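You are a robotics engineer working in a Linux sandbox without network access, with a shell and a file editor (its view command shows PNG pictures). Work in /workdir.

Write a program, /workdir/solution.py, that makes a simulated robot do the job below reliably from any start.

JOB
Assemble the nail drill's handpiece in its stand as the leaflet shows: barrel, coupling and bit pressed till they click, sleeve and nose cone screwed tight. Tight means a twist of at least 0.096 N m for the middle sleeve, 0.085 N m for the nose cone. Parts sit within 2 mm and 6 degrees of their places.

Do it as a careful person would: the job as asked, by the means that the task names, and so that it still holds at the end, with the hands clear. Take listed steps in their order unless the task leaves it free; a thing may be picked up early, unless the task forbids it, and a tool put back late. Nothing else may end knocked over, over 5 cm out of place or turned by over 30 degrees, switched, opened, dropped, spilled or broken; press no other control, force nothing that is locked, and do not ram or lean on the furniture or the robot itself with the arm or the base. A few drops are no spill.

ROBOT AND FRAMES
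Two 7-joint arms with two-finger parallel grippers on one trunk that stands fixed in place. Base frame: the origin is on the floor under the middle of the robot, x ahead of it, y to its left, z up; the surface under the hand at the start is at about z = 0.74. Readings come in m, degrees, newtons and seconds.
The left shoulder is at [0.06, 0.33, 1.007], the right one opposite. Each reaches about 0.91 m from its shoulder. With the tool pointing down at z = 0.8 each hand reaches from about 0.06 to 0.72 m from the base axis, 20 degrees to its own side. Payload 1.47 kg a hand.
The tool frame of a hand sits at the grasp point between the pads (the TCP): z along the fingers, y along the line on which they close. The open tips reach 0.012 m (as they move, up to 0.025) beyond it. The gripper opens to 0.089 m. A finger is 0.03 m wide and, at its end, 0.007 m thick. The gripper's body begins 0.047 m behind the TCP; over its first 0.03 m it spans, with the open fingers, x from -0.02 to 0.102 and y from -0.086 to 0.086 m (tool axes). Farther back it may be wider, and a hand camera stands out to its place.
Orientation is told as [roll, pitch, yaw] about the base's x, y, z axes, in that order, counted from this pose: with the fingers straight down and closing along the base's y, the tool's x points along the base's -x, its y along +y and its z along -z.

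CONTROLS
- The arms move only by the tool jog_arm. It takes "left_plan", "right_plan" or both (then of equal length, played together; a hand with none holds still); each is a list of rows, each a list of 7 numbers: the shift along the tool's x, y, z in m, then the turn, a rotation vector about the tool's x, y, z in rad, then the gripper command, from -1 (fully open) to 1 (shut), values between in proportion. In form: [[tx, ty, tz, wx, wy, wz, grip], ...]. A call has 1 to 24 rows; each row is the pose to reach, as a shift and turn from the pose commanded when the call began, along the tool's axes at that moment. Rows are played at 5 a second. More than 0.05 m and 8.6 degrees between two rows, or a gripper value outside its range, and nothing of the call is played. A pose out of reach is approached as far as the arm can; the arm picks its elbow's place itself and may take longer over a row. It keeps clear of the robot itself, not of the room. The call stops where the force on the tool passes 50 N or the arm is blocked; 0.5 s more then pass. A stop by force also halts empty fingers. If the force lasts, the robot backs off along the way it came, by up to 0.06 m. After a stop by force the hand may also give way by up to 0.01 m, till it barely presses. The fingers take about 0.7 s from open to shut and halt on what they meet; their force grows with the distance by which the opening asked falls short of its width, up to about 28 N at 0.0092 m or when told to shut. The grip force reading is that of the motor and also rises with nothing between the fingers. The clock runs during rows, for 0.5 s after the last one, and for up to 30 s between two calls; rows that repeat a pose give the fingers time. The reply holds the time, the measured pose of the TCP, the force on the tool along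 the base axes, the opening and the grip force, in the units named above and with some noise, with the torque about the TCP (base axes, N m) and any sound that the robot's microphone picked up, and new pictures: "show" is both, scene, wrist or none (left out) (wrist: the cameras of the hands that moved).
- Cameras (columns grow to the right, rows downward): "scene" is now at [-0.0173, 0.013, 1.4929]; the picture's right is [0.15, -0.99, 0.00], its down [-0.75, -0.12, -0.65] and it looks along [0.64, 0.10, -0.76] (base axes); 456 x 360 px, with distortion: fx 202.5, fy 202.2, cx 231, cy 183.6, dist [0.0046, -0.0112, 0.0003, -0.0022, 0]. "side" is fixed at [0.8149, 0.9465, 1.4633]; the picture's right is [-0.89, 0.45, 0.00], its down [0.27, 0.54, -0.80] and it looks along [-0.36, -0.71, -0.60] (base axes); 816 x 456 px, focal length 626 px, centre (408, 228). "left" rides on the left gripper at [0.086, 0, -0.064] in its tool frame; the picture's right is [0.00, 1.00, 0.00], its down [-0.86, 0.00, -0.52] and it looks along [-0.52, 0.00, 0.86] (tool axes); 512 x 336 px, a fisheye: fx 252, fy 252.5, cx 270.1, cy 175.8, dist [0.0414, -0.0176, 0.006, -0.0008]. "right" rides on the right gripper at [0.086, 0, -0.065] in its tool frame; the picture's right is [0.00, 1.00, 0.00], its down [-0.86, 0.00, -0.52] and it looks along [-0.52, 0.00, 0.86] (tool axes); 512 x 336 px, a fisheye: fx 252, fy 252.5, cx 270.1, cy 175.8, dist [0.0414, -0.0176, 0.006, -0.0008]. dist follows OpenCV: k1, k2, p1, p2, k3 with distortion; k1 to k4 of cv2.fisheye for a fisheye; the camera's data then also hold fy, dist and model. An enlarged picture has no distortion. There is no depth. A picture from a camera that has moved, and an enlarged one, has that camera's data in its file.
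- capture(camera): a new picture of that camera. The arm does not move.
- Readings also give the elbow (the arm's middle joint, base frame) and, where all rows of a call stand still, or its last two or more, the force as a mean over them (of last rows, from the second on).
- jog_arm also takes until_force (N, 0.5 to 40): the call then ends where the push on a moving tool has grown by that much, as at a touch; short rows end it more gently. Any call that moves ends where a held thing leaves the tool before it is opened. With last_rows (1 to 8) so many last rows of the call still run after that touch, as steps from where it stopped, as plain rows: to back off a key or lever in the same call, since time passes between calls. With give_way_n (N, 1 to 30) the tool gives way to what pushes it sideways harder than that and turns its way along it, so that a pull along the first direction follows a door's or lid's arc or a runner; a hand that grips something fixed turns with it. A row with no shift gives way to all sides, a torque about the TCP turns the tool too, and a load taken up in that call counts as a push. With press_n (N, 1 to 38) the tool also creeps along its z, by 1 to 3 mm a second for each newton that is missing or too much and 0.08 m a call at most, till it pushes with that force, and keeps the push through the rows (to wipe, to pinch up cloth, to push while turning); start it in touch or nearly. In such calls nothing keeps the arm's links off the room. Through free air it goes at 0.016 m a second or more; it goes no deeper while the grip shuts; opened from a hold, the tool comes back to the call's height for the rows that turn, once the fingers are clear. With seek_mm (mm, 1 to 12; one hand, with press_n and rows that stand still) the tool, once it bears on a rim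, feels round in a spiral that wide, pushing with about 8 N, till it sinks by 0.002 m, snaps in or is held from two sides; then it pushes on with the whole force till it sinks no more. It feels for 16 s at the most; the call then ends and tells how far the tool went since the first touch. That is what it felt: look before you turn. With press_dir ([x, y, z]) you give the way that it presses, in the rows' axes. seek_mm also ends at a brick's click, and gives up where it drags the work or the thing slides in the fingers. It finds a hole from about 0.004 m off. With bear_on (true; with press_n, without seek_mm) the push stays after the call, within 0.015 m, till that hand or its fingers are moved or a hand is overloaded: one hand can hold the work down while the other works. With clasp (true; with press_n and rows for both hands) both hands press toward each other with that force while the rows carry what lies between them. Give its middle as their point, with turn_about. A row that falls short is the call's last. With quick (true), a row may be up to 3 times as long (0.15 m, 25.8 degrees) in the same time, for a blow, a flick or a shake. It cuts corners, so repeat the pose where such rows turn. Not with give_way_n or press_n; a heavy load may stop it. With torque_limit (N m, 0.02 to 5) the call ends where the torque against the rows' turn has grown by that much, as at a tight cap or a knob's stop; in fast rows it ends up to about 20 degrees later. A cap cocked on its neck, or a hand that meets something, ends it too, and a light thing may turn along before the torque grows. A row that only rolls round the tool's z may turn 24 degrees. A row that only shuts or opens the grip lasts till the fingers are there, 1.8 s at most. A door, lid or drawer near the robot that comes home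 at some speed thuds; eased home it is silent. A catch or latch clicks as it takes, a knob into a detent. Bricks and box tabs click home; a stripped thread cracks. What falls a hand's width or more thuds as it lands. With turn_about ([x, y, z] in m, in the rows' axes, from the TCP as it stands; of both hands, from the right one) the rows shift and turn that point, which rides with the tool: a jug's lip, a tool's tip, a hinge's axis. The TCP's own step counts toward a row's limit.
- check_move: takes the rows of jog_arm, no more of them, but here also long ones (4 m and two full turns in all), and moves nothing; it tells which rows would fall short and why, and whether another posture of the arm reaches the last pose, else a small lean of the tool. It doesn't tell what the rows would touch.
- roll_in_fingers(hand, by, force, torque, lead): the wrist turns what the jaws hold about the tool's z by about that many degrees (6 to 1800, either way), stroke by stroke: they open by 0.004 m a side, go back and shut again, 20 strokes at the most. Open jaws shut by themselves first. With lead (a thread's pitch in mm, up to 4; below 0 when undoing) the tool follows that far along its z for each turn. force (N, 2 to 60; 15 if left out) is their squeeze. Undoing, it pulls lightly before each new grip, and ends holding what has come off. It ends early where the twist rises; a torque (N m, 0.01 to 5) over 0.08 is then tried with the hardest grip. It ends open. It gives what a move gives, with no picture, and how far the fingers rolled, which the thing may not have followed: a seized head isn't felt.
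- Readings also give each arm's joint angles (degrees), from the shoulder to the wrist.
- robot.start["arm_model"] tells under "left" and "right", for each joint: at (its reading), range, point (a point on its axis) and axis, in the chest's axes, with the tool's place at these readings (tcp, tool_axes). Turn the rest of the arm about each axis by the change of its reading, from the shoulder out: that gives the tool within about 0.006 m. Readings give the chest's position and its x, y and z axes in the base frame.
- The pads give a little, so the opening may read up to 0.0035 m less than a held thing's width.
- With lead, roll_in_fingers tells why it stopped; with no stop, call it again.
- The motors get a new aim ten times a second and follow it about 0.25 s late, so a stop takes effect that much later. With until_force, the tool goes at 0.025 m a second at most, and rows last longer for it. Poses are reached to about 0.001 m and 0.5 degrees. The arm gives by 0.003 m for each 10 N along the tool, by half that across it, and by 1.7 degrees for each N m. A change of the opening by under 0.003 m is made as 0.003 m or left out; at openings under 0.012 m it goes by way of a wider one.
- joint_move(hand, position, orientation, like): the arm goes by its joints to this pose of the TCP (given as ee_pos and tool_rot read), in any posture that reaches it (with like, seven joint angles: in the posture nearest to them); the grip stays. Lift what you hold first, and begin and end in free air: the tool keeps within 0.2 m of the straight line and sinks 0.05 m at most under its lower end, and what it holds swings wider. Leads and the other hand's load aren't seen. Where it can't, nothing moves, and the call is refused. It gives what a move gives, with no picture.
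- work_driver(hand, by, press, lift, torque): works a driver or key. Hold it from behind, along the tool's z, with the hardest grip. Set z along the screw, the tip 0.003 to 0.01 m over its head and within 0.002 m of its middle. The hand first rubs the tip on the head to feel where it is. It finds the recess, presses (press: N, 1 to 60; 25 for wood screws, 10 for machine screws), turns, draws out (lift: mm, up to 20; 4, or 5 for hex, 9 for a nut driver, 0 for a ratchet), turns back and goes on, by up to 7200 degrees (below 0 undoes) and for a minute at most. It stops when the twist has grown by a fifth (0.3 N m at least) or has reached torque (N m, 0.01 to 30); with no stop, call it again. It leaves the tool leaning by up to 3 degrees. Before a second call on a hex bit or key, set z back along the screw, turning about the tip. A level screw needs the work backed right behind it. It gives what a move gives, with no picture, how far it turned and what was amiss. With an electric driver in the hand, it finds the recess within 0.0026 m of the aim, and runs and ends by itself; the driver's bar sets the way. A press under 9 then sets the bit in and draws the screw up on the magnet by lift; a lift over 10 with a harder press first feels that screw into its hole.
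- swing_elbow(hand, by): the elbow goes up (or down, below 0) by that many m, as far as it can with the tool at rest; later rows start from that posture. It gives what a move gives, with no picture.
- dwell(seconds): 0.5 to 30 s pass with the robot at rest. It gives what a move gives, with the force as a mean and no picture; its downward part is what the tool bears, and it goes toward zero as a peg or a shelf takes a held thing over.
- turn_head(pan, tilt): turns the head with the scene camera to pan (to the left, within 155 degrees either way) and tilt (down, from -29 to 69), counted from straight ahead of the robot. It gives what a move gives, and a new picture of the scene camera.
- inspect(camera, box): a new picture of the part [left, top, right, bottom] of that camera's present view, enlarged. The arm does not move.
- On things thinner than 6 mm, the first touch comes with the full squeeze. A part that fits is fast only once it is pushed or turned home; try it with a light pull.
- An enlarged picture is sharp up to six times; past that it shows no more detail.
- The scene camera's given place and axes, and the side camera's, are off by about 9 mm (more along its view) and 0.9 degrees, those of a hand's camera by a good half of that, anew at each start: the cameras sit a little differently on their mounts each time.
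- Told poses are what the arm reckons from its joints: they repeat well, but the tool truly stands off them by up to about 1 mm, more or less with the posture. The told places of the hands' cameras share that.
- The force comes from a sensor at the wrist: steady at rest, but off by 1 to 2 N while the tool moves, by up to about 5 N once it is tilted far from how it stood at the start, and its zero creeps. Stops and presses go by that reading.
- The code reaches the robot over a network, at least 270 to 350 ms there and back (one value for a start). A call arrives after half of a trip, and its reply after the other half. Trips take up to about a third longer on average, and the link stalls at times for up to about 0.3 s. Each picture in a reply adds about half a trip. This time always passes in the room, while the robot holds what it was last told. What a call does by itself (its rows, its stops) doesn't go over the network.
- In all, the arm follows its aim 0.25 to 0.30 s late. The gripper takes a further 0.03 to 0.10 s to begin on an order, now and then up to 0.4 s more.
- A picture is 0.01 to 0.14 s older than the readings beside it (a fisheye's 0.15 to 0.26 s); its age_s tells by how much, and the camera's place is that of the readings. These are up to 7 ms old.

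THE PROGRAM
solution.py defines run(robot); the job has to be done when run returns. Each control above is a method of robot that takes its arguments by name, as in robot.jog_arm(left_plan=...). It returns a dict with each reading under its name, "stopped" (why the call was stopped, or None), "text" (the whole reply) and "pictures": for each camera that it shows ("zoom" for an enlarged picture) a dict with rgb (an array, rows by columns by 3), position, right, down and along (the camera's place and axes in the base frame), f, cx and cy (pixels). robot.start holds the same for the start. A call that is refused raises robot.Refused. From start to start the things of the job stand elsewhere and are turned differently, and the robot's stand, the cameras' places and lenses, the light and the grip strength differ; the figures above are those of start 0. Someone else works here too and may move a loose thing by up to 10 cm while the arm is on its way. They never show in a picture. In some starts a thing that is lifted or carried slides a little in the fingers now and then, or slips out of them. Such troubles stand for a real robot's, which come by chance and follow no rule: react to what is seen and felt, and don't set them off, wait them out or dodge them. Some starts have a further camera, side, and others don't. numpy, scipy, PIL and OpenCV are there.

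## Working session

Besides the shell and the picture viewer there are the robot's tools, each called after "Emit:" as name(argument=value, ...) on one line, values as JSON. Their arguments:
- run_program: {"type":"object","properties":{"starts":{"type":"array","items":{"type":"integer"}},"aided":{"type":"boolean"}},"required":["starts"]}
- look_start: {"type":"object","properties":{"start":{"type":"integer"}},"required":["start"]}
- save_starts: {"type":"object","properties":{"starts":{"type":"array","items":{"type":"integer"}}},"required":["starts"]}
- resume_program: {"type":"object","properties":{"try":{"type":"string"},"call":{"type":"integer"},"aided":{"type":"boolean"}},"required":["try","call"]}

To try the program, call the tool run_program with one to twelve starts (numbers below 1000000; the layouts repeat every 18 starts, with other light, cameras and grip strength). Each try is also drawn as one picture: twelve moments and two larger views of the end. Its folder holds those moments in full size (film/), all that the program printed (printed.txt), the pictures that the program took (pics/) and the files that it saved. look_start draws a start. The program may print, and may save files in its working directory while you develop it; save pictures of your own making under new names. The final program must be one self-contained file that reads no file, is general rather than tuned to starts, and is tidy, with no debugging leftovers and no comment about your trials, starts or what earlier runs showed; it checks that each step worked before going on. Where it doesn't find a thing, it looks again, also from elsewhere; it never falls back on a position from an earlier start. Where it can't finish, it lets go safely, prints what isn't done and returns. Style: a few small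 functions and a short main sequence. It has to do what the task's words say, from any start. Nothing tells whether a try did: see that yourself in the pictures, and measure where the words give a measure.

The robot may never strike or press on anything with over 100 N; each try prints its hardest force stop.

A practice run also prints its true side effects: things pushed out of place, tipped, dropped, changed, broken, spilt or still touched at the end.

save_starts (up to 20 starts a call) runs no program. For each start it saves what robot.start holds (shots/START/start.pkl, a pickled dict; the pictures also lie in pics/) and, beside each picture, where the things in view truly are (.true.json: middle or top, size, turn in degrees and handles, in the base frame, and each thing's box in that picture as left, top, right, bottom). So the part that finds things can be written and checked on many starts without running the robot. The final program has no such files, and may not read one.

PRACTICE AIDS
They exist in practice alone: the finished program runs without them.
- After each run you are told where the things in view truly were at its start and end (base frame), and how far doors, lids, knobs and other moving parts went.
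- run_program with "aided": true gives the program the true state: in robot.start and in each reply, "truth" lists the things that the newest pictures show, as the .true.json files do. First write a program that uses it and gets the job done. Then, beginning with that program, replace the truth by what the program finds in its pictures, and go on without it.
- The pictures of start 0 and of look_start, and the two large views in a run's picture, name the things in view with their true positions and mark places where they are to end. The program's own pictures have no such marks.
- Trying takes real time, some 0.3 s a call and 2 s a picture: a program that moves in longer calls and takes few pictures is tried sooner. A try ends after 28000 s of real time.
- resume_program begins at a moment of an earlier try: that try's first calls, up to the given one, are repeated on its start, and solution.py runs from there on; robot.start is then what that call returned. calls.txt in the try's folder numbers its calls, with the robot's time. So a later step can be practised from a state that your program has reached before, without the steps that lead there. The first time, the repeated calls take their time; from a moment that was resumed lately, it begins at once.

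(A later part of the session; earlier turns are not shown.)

```bash
cd /workdir; cat dev/45_scene.py dev/50_seeing.py
```

```text
# ---------------------------------------------------------------- finding things in pictures

def placements(xs, ys, z, yaws=(0,)):
    poses = np.repeat([turn(UP, yaw) for yaw in yaws], len(xs) * len(ys), 0)
    poses[:, :3, 3] = np.tile(grid(xs, ys, [z]), (len(yaws), 1))
    return poses


def best_placement(view, feature, inside, outside, poses):
    """Of many poses, the one that best puts some points where a feature of the picture is high and others where it is low."""
    feature = cv2.GaussianBlur(feature.astype(np.float32), (0, 0), 1.5)
    high, low = (sample(feature, view.pixels(apply(poses, points))) for points in (inside, outside))
    return poses[np.sqrt(np.clip(high - low, 0, None) * (high * low != 0)).mean(1).argmax()]


def slid(view, part, where, reach):
    """The level shift of a pose, within some reach, that best suits a view, led by its score."""
    steps = np.arange(-reach, reach, 2 * MM)
    shifts = grid(steps, steps, *[[0]] * 4)
    match = Match(view, *part.outline(where, view.eye, count=120), part.middle(where))
    scores = match.sums(shifts, 4 * MM * np.eye(6)[:2]) / max(match.count, 20)
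    return scores.max(), pose(shifts[scores.argmax(), :3]) @ where


def cloth(view, scale):
    """The pixels of a heap of pink cloth, at a scale in pixels to the millimetre."""
    red, green, blue = np.moveaxis((view.rgb + 5) / view.white, 2, 0)
    mask = binary_fill_holes((red > 1.12 * green) & (blue > 1.02 * green)).astype(np.uint8)
    for operation, size in ((cv2.MORPH_CLOSE, 12), (cv2.MORPH_OPEN, 34), (cv2.MORPH_DILATE, 6)):
        mask = cv2.morphologyEx(mask, operation, disc(size * scale))
    return mask


def disc(size):
    return cv2.getStructuringElement(cv2.MORPH_ELLIPSE, (int(size) | 1,) * 2)


def white_in(view, bench):
    """The colour in which a camera sees white, judged from the board."""
    colours = view.colours(apply(bench.board, grid(*np.outer(BOARD[:2] - 0.01, np.linspace(-1, 1, 30)), [0])))
    return np.sqrt(3) * unit(np.median(unit(colours[colours.all(1)]), 0) / BOARD_TINT)


def read_scene(view, bench):
    """Places the board, the stand, the leaflet and any heap of cloth roughly, and tells whether their outlines are there."""
    red, _, blue = np.moveaxis(np.log(view.rgb + 5), 2, 0)
    xs, ys, yaws = np.arange(0.42, 0.8, 0.01), np.arange(-0.3, 0.35, 0.01), range(-20, 21, 4)
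    board = best_placement(view, blue - red, rim(BOARD, -0.014), rim(BOARD, 0.014), placements(xs, ys, bench.table + 2 * BOARD[2], yaws))
    board, board_score = fit_lines(BOARD_LINES, board, [view], 0.004, 1.5)
    leaflet = best_placement(view, blue, *(apply(LEAFLET_LEAN, rim(LEAFLET, gap)) for gap in (-0.012, 0.012)),
                             placements(xs[:25] - xs[0] + board[0, 3] + 0.08, ys, bench.table, yaws))
    leaflet, leaflet_score = fit_lines(LEAFLET_LINES, leaflet, [view], 0.006, 2)
    anchors = apply(board, grid(np.arange(-0.16, 0.17, 0.08), np.arange(-0.24, 0.25, 0.08), [STAND_FOOT]))
    stand = max((slid(view, STAND, pose(anchor), 0.045) for anchor in anchors), key=first)[1]
    stand, stand_score = fit(STAND, stand, [view], 0.003, rise=1e-4)
    say('  scene', board_score, leaflet_score, stand_score)
    if min(board_score, leaflet_score, stand_score) < 0.1:
        return False
    bench.board, bench.leaflet, bench.stand = board, leaflet, stand
    view.white = white_in(view, bench)
    ground, scale = view.ground(bench.table + 0.055), MM * view.focal / norm(board[:3, 3] - view.eye)
    depth = cv2.distanceTransform(cloth(view, scale) & (ground[..., 0] < 0.95), cv2.DIST_L2, 5)
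    middle = ground.reshape(-1, 3)[depth.argmax()]
    radius = depth.max() * norm(middle - view.eye) / view.focal
    bench.clutter = [Solid(pose([*middle[:2], bench.table]), share * radius, height)
                     for share, height in ((1, 0.04), (0.87, 0.07), (0.72, 0.1), (0.55, 0.13)) if radius > 0.04]
    return True


def lumps(view, bench, hand):
    """Places in a view from above where edges of all directions meet that no known thing accounts for,
    each with its strength. Thin bright lettering is rubbed out first."""
    ground, middle = view.ground(bench.table + 0.018), len(view.rgb) // 2
    scale = MM * view.focal / norm(ground[middle, middle] - view.eye)
    rubbed = cv2.morphologyEx(view.rgb, cv2.MORPH_OPEN, disc(3.6 * scale))
    vectors = edge_vectors(np.where((view.rgb - rubbed).min(2, keepdims=True) > 0.5 * np.ptp(view.rgb - rubbed, axis=2)[..., None],
                                    rubbed, view.rgb))
    vectors /= (norm(vectors, axis=2) + 5)[..., None]
    known = [solid for solid in bench.things() if solid not in bench.clutter]
    known += [Solid(pose(corner), 4 * MM, 9 * MM) for corner in apply(bench.board, rim(BOARD, 0, 1))]
    vectors[view.cover(known, 2.5 * MM) | view.cover(hand, 6 * MM) | (cloth(view, scale) > 0)] = 0
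    mixed = (cv2.GaussianBlur(norm(vectors, axis=2), (0, 0), 8 * scale)
             - norm(cv2.GaussianBlur(vectors, (0, 0), 8 * scale), axis=2)).astype(np.float32)
    peaks = (mixed == cv2.dilate(mixed, np.ones((int(25 * scale),) * 2))) & (mixed > 0.12)
    peaks &= (ground[..., 0] > 0.3) & (abs(ground[..., 1]) < 0.62)
    return sorted(zip(mixed[peaks], ground[peaks]), key=first, reverse=True)


def resting(part, axis, floor):
    """A part's pose with its middle over a point of the floor and its lowest edge on that."""
    radii, heights = part.section.T
    lowest = (heights * axis[2] - radii * norm(axis[:2])).min()
    return along(floor - lowest * UP - axis * [1, 1, 0] * part.length / 2, axis)


def flipped(part, where):
    return where @ pose([0, 0, part.length]) @ turn([1, 0, 0], 180)


def judged(bench, part, where, views, shift, tilt, apparent):
    """A part's pose fitted to the views, led by a score for its outline and its colour."""
    blinds = [solid for solid in bench.things(part) if solid.distance(part.middle(where)) < 0.06]
    where, score = fit(part, where, views, shift, tilt, blinds=blinds, apparent=apparent, rounds=18)
    return score * part.likeness(where, views, blinds), part, where


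def weight(guess):
    """A guess's score, favouring a large part over a small one that fits a piece of it."""
    score, part, _ = guess
    return score * (part.length + 2 * part.radius) ** 0.25


def guesses(bench, part, view, place):
    """The likeliest poses in one view of a part near a place: standing, lying, leaning, or on its holder."""
    floor, short = bench.floor(place), part.length < 0.035
    lying = [apply(turn(np.cross(view.eye - place, axis), dip), axis)
             for axis in map(heading, range(0, 360, 12 if short else 6)) for dip in (-18, 0, 18)]
    leaning = [heading(azimuth, 62) for azimuth in range(0, 360, 45) if short]
    starts = []
    for axes, reach, count in (([UP, -UP], 0.03, 2), (lying, part.length / 2 + 0.012, 4), (leaning, 0.025, 1)):
        found = sorted((slid(view, part, resting(part, axis, floor), reach) for axis in axes), key=first)[-60:]
        found.sort(key=lambda guess: guess[0] * part.likeness(guess[1], [view], []))
        starts += [where for _, where in found[-count:]]
    if norm(bench.holder(part) - floor) < 0.03:
        starts += [pose(bench.holder(part) + rise * MM * UP) for rise in (0, HOLDERS[part][3])]
    return [judged(bench, part, where, [view], 0.007, 14, 0.0015) for where in starts]


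def sinking(bench, part, where):
    """How far a part seems to sink into the table or the board."""
    return max(0, -min(solid.distance(apply(where, rings(part.section, 30))).min() for solid in bench.surfaces()))


def right_way_round(where, view):
    """Above zero if the end of the coupling that a view shows has the bore that a pose has there, wide or narrow.
    The wide one is darker than its mouth nearly all round."""
    facing = unit(view.eye - where[:3, 3]) @ where[:3, 2]
    middles = grid(*[np.arange(-1.2, 1.3, 0.4)] * 2, [17 if facing > 0 else 1])[:, None]
    bore, mouth = (sample(view.rgb[..., 1], view.pixels(apply(where, MM * (middles + rings([(radius, 0)], 24))))) + 9
                   for radius in (2.8, 4.4))
    return facing ** 3 * (np.percentile(np.log(mouth / bore), 35, axis=1).max() - 0.5)


def confirmed(bench, found, views):
    """The best of the guesses, either way round and at any depth along the first view's line of sight."""
    def likely(guess):
        return weight(guess) * np.clip(1.3 - sinking(bench, *guess[1:]) / 0.008, 0.3, 1)

    found, tried = sorted(found, key=weight), []
    rivals = {guess[1]: guess for guess in found[:-2] if guess[1] is not found[-1][1]}
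    for _, part, where in found[-2:] + sorted(rivals.values(), key=weight)[-2:]:
        sight = unit(part.middle(where) - views[0].eye)
        tried += [judged(bench, part, pose(depth * sight) @ start, views, 0.004, 8, 0.002)
                  for start in (where, flipped(part, where)) for depth in (-0.008, 0, 0.008)]
    _, part, where = max(tried, key=likely)
    fine = [judged(bench, part, start, views, 0.0007, 2, 0.0005) for start in (where, flipped(part, where)) * 2]
    confirmed.tried = tried + fine
    score, part, where = max(fine, key=likely)
    if part is COUPLING and sum(right_way_round(where, view) for view in views) < 0:
        where = flipped(part, where)
    return score, part, where


# ---------------------------------------------------------------- looking

def park(arm, bench):
    """Takes a hand back to its own side, out of the other's way and of the head's view."""
    if norm((arm.tool - arm.rest)[:3, 3]) > 0.01:
        arm.reach([arm.rest], bench.solids())


def aim(arm, bench, target, directions, distance, costs=0.0, subject=None, headroom=0.0):
    """Points a hand's camera at a target from the easiest of some directions that leave the view of it free."""
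    rays = target + np.array(directions)[:, None] * np.linspace(0.025, distance, 40)[:, None]
    free = clearance(bench.things(subject) + arm.other.solids(), rays, 0.0)
    costs = costs + np.clip(3 - free / 0.005, 0, 9)
    goals = np.array([arm.looks(target, direction, distance) for direction in directions])
    arm.reach(goals.reshape(-1, 4, 4), bench.solids() + [bench.layer(headroom)], np.repeat(costs, goals.shape[1]), room=0.015)


def look(arm, bench, target, directions, distance, size, costs=0.0, subject=None):
    """A picture of a target, taken from over the height of any part that has not been found yet."""
    park(arm.other, bench)
    aim(arm, bench, target, directions, distance, costs, subject, headroom=0.07)
    return arm.picture(target, size)


def look_down(arm, bench, target, size):
    return look(arm, bench, target, [heading(azimuth, 76) for azimuth in (180, 135, 225)], 1.15 * size, size)


def overview(rig, bench):
    """Reads the layout of the table with the head's camera."""
    for arm in rig.arms:
        park(arm, bench)
    for pan in (0, 15, -15):
        shot = rig.call("turn_head", pan=pan, tilt=48)["pictures"]["scene"]
        bounds = View(shot).pixels([(0.55, 0.6, bench.table), (0.55, -0.6, bench.table), (0.3, 0, bench.table), (1.05, 0, 1.05)])
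        box = np.clip([bounds.min(0), bounds.max(0)], 0, shot["rgb"].shape[1::-1]).astype(int).ravel().tolist()
        if read_scene(View(rig.call("inspect", camera="scene", box=box)["pictures"]["zoom"]), bench):
            return
    raise Trouble("the lesson board, the stand and the leaflet were not all seen")


def calibrate(rig, bench):
    """Finds how the hands' cameras sit on their mounts, and where the stand is, from views all round the stand."""
    def misfits(guess):
        seen = np.array([tool @ twist(guess[6 * hand:]) @ stand for hand, tool, stand in sightings])
        return np.r_[(seen[:, :3, 3] - guess[12:]).ravel() / (0.6 * MM), seen[:, :2, 2].ravel() / 0.003,
                     guess[:12] / np.repeat([0.005, 0.009] * 2, 3)]

    sightings = []
    for hand, arm in enumerate(rig.arms):
        count = 0
        for azimuth, elevation, distance in ((0, 70, 0.3), (90, 45, 0.22), (20, 42, 0.2), (60, 28, 0.23), (0, 21, 0.26)):
            directions = [heading(180 - arm.side * (azimuth + off), elevation + up) for up in (0, 8) for off in (0, -12, 12)]
            view = look(arm, bench, STAND.middle(bench.stand), directions, distance, 0.16 if count else 0.32, [0, 0.5, 0.5, 2, 2, 2], STAND)
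            rough = bench.stand if count else slid(view, STAND, bench.stand, 0.11)[1]
            where, score = max((fit(STAND, rough, [view], shift, 0.6, blinds=bench.stack(STAND), rounds=21)
                                for shift in (0.003, 0.006, 0.012)), key=last)
            say('  calib', arm.name, azimuth, elevation, where[:3, 3], score)
            if score > 0.25:
                sightings.append((hand, arm.tool, inverse(arm.tool @ arm.mount_error) @ where))
                solution = least_squares(misfits, np.r_[np.zeros(12), where[:3, 3]], loss="soft_l1", x_scale=0.005).x
                arm.mount_error, bench.stand, count = twist(solution[6 * hand:]), pose(solution[12:]), count + 1
        if count < 4:
            raise Trouble("the stand was not seen well enough")
    rig.left.mount_error = twist(solution)
    say('  calibrated', solution, abs(misfits(solution)[:3 * len(sightings)] * 0.6).max())


def get_bearings(rig, bench):
    """Finds the stand, the board and the leaflet: roughly with the head, then closely with each hand."""
    TAG[0] = 'scene'
    overview(rig, bench)
    TAG[0] = 'calib'
    before, views = bench.stand, []
    calibrate(rig, bench)
    error = bench.stand @ inverse(before)
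    bench.table, bench.board, bench.leaflet = bench.table + error[2, 3], error @ bench.board, error @ bench.leaflet
    bench.clutter = [Solid(error @ solid.where, *solid.half) for solid in bench.clutter]
    TAG[0] = 'board'
    for arm in rig.arms[::-1]:
        views.append(look_down(arm, bench, apply(bench.board, [0.04, arm.side * 0.17, 0]), 0.3))
        arm.white = white_in(views[-1], bench)
        say('  white', arm.white)
    bench.board = fit_lines(BOARD_LINES, bench.board, views, 0.003, 0.8)[0]
    bench.leaflet = fit_lines(LEAFLET_LINES, bench.leaflet, views, 0.004, 1)[0]


def nearer(rig, place):
    return rig.left if place[1] > 0 else rig.right


def close_look(arm, bench, target, directions, size, costs=0.0, subject=None):
    """A picture of a loose part, in which cloth and the known things count for nothing."""
    view = look(arm, bench, target, directions, 0.2, size, costs, subject)
    known = [solid for solid in bench.things()[1:] if solid not in bench.clutter and max(solid.half) > 5 * MM]
    view.ignored = view.cover(known, MM) | (cloth(view, MM * view.focal / 0.2) > 0)
    return view


def examine(arm, bench, place):
    """Tells from two close views which part is at a place, if any, and notes its pose."""
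    TAG[0] = 'examine'; NOTE.update(place=place, loose={p.name: w for p, w in bench.loose.items()})
    view = close_look(arm, bench, place, [heading(azimuth, 58) for azimuth in range(0, 360, 30)], 0.14)
    found = [guess for part in LEAFLET_ORDER if part not in bench.fitted for guess in guesses(bench, part, view, place)]
    score, part, where = max(found, key=weight)
    say('  examine', arm.name, place, part.name, score)
    if score < 0.16:
        return
    sides = np.array([heading(azimuth, elevation) for azimuth in range(0, 360, 30) for elevation in (32, 44)])
    costs = 8 * (sides @ unit(view.eye - place)) ** 4 + 4 * sides[:, 2] + 3 * (1 - abs(sides @ where[:3, 2])) * (part is COUPLING)
    TAG[0] = 'second'
    score, part, where = confirmed(bench, found, [view, close_look(arm, bench, part.middle(where), sides, 0.1, costs, part)])
    tell_found(score, part, where, confirmed.tried)
    if score > (0.35 if part in bench.loose else part.clear):
        where = flipped(part, where) if part is RING and where[2, 2] < 0 else where
        bench.loose[part] = pose(sinking(bench, part, where) * UP) @ where
        bench.clutter = [solid for solid in bench.clutter if solid.distance(part.middle(where)) > 0.025]


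def loosen(arm, bench, part):
    """Notes how a part that sits wrongly on the stack lies there, so that it will be taken off again."""
    where = pose(bench.on_axis(bench.fitted.pop(part)))
    views = [close_look(arm, bench, part.middle(where), [heading(180 - arm.side * (azimuth + off), elevation) for off in (0, -15, 15)], 0.1)
             for azimuth, elevation in ((0, 55), (80, 25))]
    score, _, seen = confirmed(bench, [(1, part, where)], views)
    say('  loosen', score, (seen - where)[:3, 3] * 1e3, seen[:3, 2])
    if score > 0.19:
        bench.loose[part] = seen
    else:
        bench.lose(part, where[:3, 3])


def survey(rig, bench, stations, least):
    """The places, strongest first, where pictures from over some stations show something unknown."""
    for station in stations:
        arm = nearer(rig, station)
        TAG[0] = 'survey'; NOTE.update(loose={p.name: w for p, w in bench.loose.items()})
        with contextlib.suppress(Trouble):
            found = lumps(look_down(arm, bench, station, 0.28), bench, hand_solids(arm.tool, arm.opening))
            say('  survey', station, [round(float(s), 2) for s, _ in found[:8]])
            yield from (place for strength, place in found if strength > least)


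def leads(rig, bench, wanted):
    """Where to look for parts: where they last were, round the board, on their holders, and all over the table."""
    latest = [bench.lost[part] for part in wanted if part in bench.lost]
    close = apply(bench.board, [(x * side, y, 0) for y, side in ((-0.33, 1), (-0.11, -1), (0.11, 1), (0.33, -1)) for x in (-0.1, 0.1)])
    wide = grid([0.42, 0.6, 0.78], np.arange(-0.5, 0.51, 0.2), [bench.table])
    if latest:
        close, wide = (sorted(stations, key=lambda station: norm(station - latest[0])) for stations in (close, wide))
    yield from latest
    yield from survey(rig, bench, latest, 0.19)
    yield from survey(rig, bench, close, 0.27)
    yield from (bench.holder(part) + 0.015 * UP for part in wanted if part not in bench.loose)
    yield from survey(rig, bench, wide, 0.2)


def search(rig, bench, wanted):
    """Looks until the wanted parts are found or no place is left to look at."""
    tried = []
    for place in leads(rig, bench, wanted):
        known = [solid for part, where in bench.loose.items() for solid in part.solids(where)]
        if clearance(known, place[None, None], 0)[0] > 0.008 and sum(norm(place - other) < 0.015 for other in tried) < 2:
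            tried.append(place)
            with contextlib.suppress(Trouble):
                examine(nearer(rig, place), bench, place)
        if all(part in bench.loose for part in wanted):
            return
```

```bash
cd /workdir; cat dev/60_grasp.py dev/70_handling.py
```

```text
# ---------------------------------------------------------------- grasps

def grasps(part, slants):
    """Ways to take a part between the pads: tool poses in the part's frame, the kind of each (its slant to the
    part's axis and the camera's side), and a cost that is low for a long hold well inside the pads."""
    found, tip = [], fingertip(2 * part.radius)
    heights = np.arange(*part.grip, 0.25 * MM)
    for kind, (slant, roll) in enumerate(itertools.product(slants, (0, 180))):
        axes = turn([0, 1, 0], 180 - slant) @ turn(UP, roll)
        step = np.clip(part.length / 16, 0.7 * MM, 3 * MM)
        for height, depth in grid(np.arange(part.grip[0] - 9 * MM, part.grip[1] + 11 * MM, step), [1.5, 2.5, 4, 6, 9, 13] if slant else [0]):
            tool = pose([0, 0, height]) @ axes @ pose([0, 0, depth * MM - tip])
            x, _, z = apply(inverse(tool), np.outer(heights, UP)).T
            inside = np.minimum.reduce([15 * MM - abs(x), tip - z, z - tip + 36 * MM, (tip - z + 12.6 * MM - abs(x)) / 1.41])
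            hold = 0.25 * MM * (inside > 0.7 * MM).sum()
            if hold >= min(7 * MM, 0.4 * (part.grip[1] - part.grip[0])) and inside.max() > min(2.4 * MM, 0.4 * part.radius):
                hidden = max(0.0, 8 * MM - heights[inside > 0].min())
                cost = 8 * MM / min(hold, 22 * MM) + 2 * MM / min(inside.max(), 7 * MM) + 90 * hidden + slant / 150
                found.append((tool, kind, cost))
    return [np.array(column) for column in zip(*found)]


def hand_room(tools, opening, solids, near):
    """The clearance of the fingers at many tool poses near one point, and that of the rest of the hand, less a margin."""
    close = [solid for solid in solids if solid.distance(near) < 0.11]
    fingers = finger_balls(opening)
    return np.minimum(clearance(close, apply(tools, fingers[:, :3]), fingers[:, 3]),
                      clearance(solids, apply(tools, HAND_BALLS[:, :3]), HAND_BALLS[:, 3]) - 6 * MM)


def spins(where, azimuths):
    """The same body of revolution, turned about its axis."""
    return np.array([where @ turn(UP, azimuth) for azimuth in azimuths])


def plan_grasp(arm, bench, part, docks, slack, slants, dock_cost=None):
    """The cheapest grasp that suits both where the part lies and one of the docks, the poses in which it may be put
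    down. Gives the cost, the tool's pose for picking, and the opening to come with."""
    where, solids, width = bench.loose[part], bench.solids(without=part), part.width
    relations, kinds, costs = grasps(part, slants)
    room = hand_room(pose(slack * UP) @ docks[0] @ relations, width + 3 * MM, solids, docks[0][:3, 3])
    costs = costs + np.where(room > 0.7 * MM, 1.5 * MM / np.clip(room, 0.7 * MM, 4 * MM), np.inf)
    options = []
    for kind in np.unique(kinds[np.isfinite(costs)]):
        usable = np.flatnonzero((kinds == kind) & np.isfinite(costs))
        goals = docks @ relations[usable[costs[usable].argmin()]]
        strain = arm.chain.postures(goals, solids)[1] + (dock_cost(arm, goals) if dock_cost else 0)
        docking = strain[hand_room(goals, width, solids, docks[0][:3, 3]) > -slack].min(initial=np.inf)
        for spin in spins(along(where[:3, 3], where[:3, 2], UP + [0.01, 0, 0]), range(0, 360, 10)) if docking < np.inf else []:
            tools = spin @ relations[usable]
            if tools[0, 2, 2] < -0.25:
                rooms = np.array([hand_room(tools, width + 2 * gap, solids, where[:3, 3]) for gap in (2 * MM, 4.5 * MM)])
                totals = np.where(rooms > 0.8 * MM, costs[usable] + 3 * MM / np.clip(rooms, 0.8 * MM, 4 * MM) + [[0.8], [0]], np.inf)
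                wide, best = np.unravel_index(totals.argmin(), totals.shape)
                options.append((totals.min() + 0.5 * docking, tools[best], width + (4 * MM, 9 * MM)[wide]))
    options = [option for option in options if option[0] < np.inf]
    if not options:
        return np.inf, None, None
    totals, tools, openings = (np.array(column) for column in zip(*options))
    totals += 0.5 * arm.chain.postures(tools, solids)[1] + 0.3 * RANDOM.random(len(totals))
    totals += 1.5 * sum(norm(tools - tool, axis=(1, 2)) < 0.45 for tool in bench.shunned)
    for best in np.argsort(totals)[:np.isfinite(totals).sum()]:
        way = tools[best] @ np.array([pose([0, 0, -back]) for back in (0.005, 0.012, 0.025, 0.04, 0.06)])
        if hand_room(way, openings[best], solids, where[:3, 3]).min() > 0.5 * MM and arm.chain.postures(way[-1:], solids)[1] < np.inf:
            return totals[best], tools[best], openings[best]
    return np.inf, None, None


def sprawl(arm, tools):
    """A cost for tool poses over the stack that is low where the hand leaves the other one a view across it."""
    wanted = heading(180 - arm.side * 50)
    return 4 * (tools[:, :3, 1] @ wanted) ** 2 + 1 - (tools[:, :3, :3] @ [0.3, 0, -1]) @ wanted


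def docks_at(place):
    return spins(pose(place), range(0, 360, 15))


def free_spot(bench, part):
    """A clear place on the table in front of the board that both hands reach."""
    spots = apply(bench.board, grid(np.arange(-0.22, -0.149, 0.02), np.arange(-0.2, 0.21, 0.02), [0.02]))
    others = [solid for other, where in bench.loose.items() if other is not part for solid in other.solids(where)]
    costs = norm(spots[:, :2] - [0.45, 0], axis=1) - 5 * np.minimum(clearance(others, spots[:, None], 0), 0.09)
    return np.r_[spots[costs.argmin(), :2], bench.table]


def lying_docks(bench, part, rolls):
    """Poses of a part that lies on a free spot with its top toward the robot."""
    poses = [resting(part, axis, free_spot(bench, part)) for axis in map(heading, (180, 150, 210, 120, 240))]
    return np.array([along(where[:3, 3], where[:3, 2], -UP) @ turn(UP, roll) for roll in rolls for where in poses])


def plan_pick(rig, bench, part):
    """The arm and the grasp for taking a part to the stack or, where none suits both ends of that way, for laying it
    on a free spot. Gives the docks on that spot too, or None."""
    lying = lying_docks(bench, part, (0, -25, 25))
    routes = [(0, None, (docks_at(bench.on_axis(part.seat)), part.slack, (0, 15, 30, 45, 60, 70, 80, 90), sprawl)),
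              (6, lying, (lying, 0, (45, 60, 75, 90, 105, 120, 135)))]
    best = (np.inf,)
    for extra, docks, terms in routes:
        for arm in rig.arms if best[0] > extra + 3 else []:
            cost, *grasp = plan_grasp(arm, bench, part, *terms)
            say('  plan', arm.name, extra, cost)
            if cost + extra < best[0]:
                best = (cost + extra, arm, grasp, docks)
    if best[0] == np.inf:
        bench.lose(part, part.middle(bench.loose[part]))
        raise Trouble(f"no way was found to take the {part.name}")
    return best[1:]


# ---------------------------------------------------------------- picking and carrying

def take_hold(arm, part, where):
    """Notes how a part sits in the hand: the pads have centred it."""
    held = inverse(arm.tool) @ where
    middle, axis = part.middle(held) * [1, 0, 1], unit(held[:3, 2] * [1, 0, 1])
    arm.held = along(middle - axis * part.length / 2, axis, UP + [1e-3, 0, 0])
    arm.load = np.array([[*apply(arm.held, [0, 0, z]), r] for r, z0, z1 in part.bands
                         for z in np.linspace(min(z0 + r / 2, z1), max(z1 - r / 2, z0), 4)])
    arm.source = arm.tool @ arm.held


def lift(arm, bench, part):
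    """Raises a part that was just taken; one that lay behind the leaflet is drawn out sideways first."""
    behind, aside, _ = apply(inverse(bench.leaflet), part.middle(arm.source))
    way_out = np.sign(aside) * max(0, LEAFLET[1] + part.length / 2 + 0.012 - abs(aside)) * (behind > 0) * bench.leaflet[:3, 1]
    arm.jog(arm.shifted(4 * MM * UP), arm.shifted(4 * MM * UP + way_out), arm.shifted(0.025 * UP + way_out), pace=0.004)
    arm.jog(arm.shifted(0.04 * UP), pace=0.015)


def pick(arm, bench, part, tool, opening):
    """Takes a part up, after a last look at whether it is still there."""
    TAG[0] = 'pick ' + part.name
    where, above = bench.loose[part], tool @ pose([0, 0, -0.06])
    park(arm.other, bench)
    arm.jog(opening=opening)
    arm.reach([above], bench.solids(), room=0)
    blinds = hand_solids(arm.tool, arm.opening) + bench.solids(without=part)
    view = arm.picture(part.middle(where), part.length + 0.03)
    seen, score = fit(part, where, [view], 0.0015, 1.5, 0.0003, blinds)
    say('  last look', score, (part.middle(seen) - part.middle(where)) * 1e3, angle(seen[:3, 2], where[:3, 2]))
    DEBUG([view], [(part, seen)], blinds)
    bench.lose(part, part.middle(where))
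    if score < 0.9 * part.clear:
        raise Trouble(f"the {part.name} is not where it was")
    tool = seen @ inverse(where) @ tool
    blocked = arm.jog(tool @ pose([0, 0, -0.025]), pace=0.005, until_force=8)["stopped"]
    blocked = blocked or arm.jog(tool, pace=0.003, until_force=6)["stopped"]
    say('  at grasp', (inverse(tool) @ arm.tool)[:3, 3] * 1e3, arm.reading('contact_force'), blocked)
    if norm((arm.tool - tool)[:3, 3]) < 3.5 * MM:
        arm.jog(opening=0, hold=1)
    say('  closed', arm.opening, arm.reading('finger_force'), arm.reading('contact_force'))
    if not -3.5 * MM < arm.opening - part.width < 2 * MM:
        arm.jog(opening=opening)
        arm.jog(above, pace=0.01)
        raise Trouble(f"the fingers missed the {part.name}")
    take_hold(arm, part, seen)
    lift(arm, bench, part)
    say('  lifted', arm.opening, arm.reading('contact_force'))


def let_go(arm, part):
    """Opens the fingers a little and draws the hand away."""
    arm.held, arm.load = None, np.zeros((0, 4))
    arm.jog(opening=part.width + 8 * MM, hold=1)
    arm.jog(pose(0.05 * UP) @ arm.tool @ pose([0, 0, -0.015]), pace=0.012)


def put_down(arm, bench, part, docks):
    """Sets the held part down in the easiest of several poses, sooner in the first ones."""
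    goals = docks @ inverse(arm.held)
    low = hand_room(goals, part.width, bench.solids(), docks[0][:3, 3]) < -MM
    park(arm.other, bench)
    costs = 3 * goals[:, 2, 2] + 50 * low + np.linspace(0, 4, len(docks))
    goal = goals[arm.reach(pose(0.04 * UP) @ goals, bench.solids(), costs, room=0.005)]
    arm.jog(pose(-2 * MM * UP) @ goal, pace=0.002, until_force=5)
    say('  put down', (arm.tool - goal)[:3, 3] * 1e3, arm.reading('contact_force'))
    bench.lose(part, part.middle(arm.tool @ arm.held))
    let_go(arm, part)


def fetch(rig, bench, part):
    """Takes a part up in a grasp that suits the stack, by way of the table if need be, and gives the arm that has it."""
    for _ in range(3):
        if part not in bench.loose:
            search(rig, bench, [part])
        if part not in bench.loose:
            break
        arm, grasp, docks = plan_pick(rig, bench, part)
        say('  grasp', arm.name, grasp[1], (inverse(bench.loose[part]) @ grasp[0])[:3, 2:].T.round(3), 'direct' if docks is None else 'staged')
        bench.shunned.append(grasp[0])
        pick(arm, bench, part, *grasp)
        bench.shunned.clear()
        if docks is None:
            return arm
        put_down(arm, bench, part, docks)
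    raise Trouble(f"the {part.name} could not be fetched")


def free_hands(rig, bench, part):
    """Puts a part that is still held down, or notes where it slipped out."""
    for arm in rig.arms:
        if arm.held is not None and arm.opening < 1.2 * MM:
            bench.lose(part, part.middle(arm.tool @ arm.held))
            arm.held, arm.load = None, np.zeros((0, 4))
            arm.jog(opening=0.04)
        if arm.held is not None:
            standing = docks_at(free_spot(bench, part)) if part.length < 8 * part.radius else []
            arm.jog(arm.shifted(0.03 * UP))
            put_down(arm, bench, part, np.array([*standing, *lying_docks(bench, part, range(0, 360, 30)), arm.source]))
```

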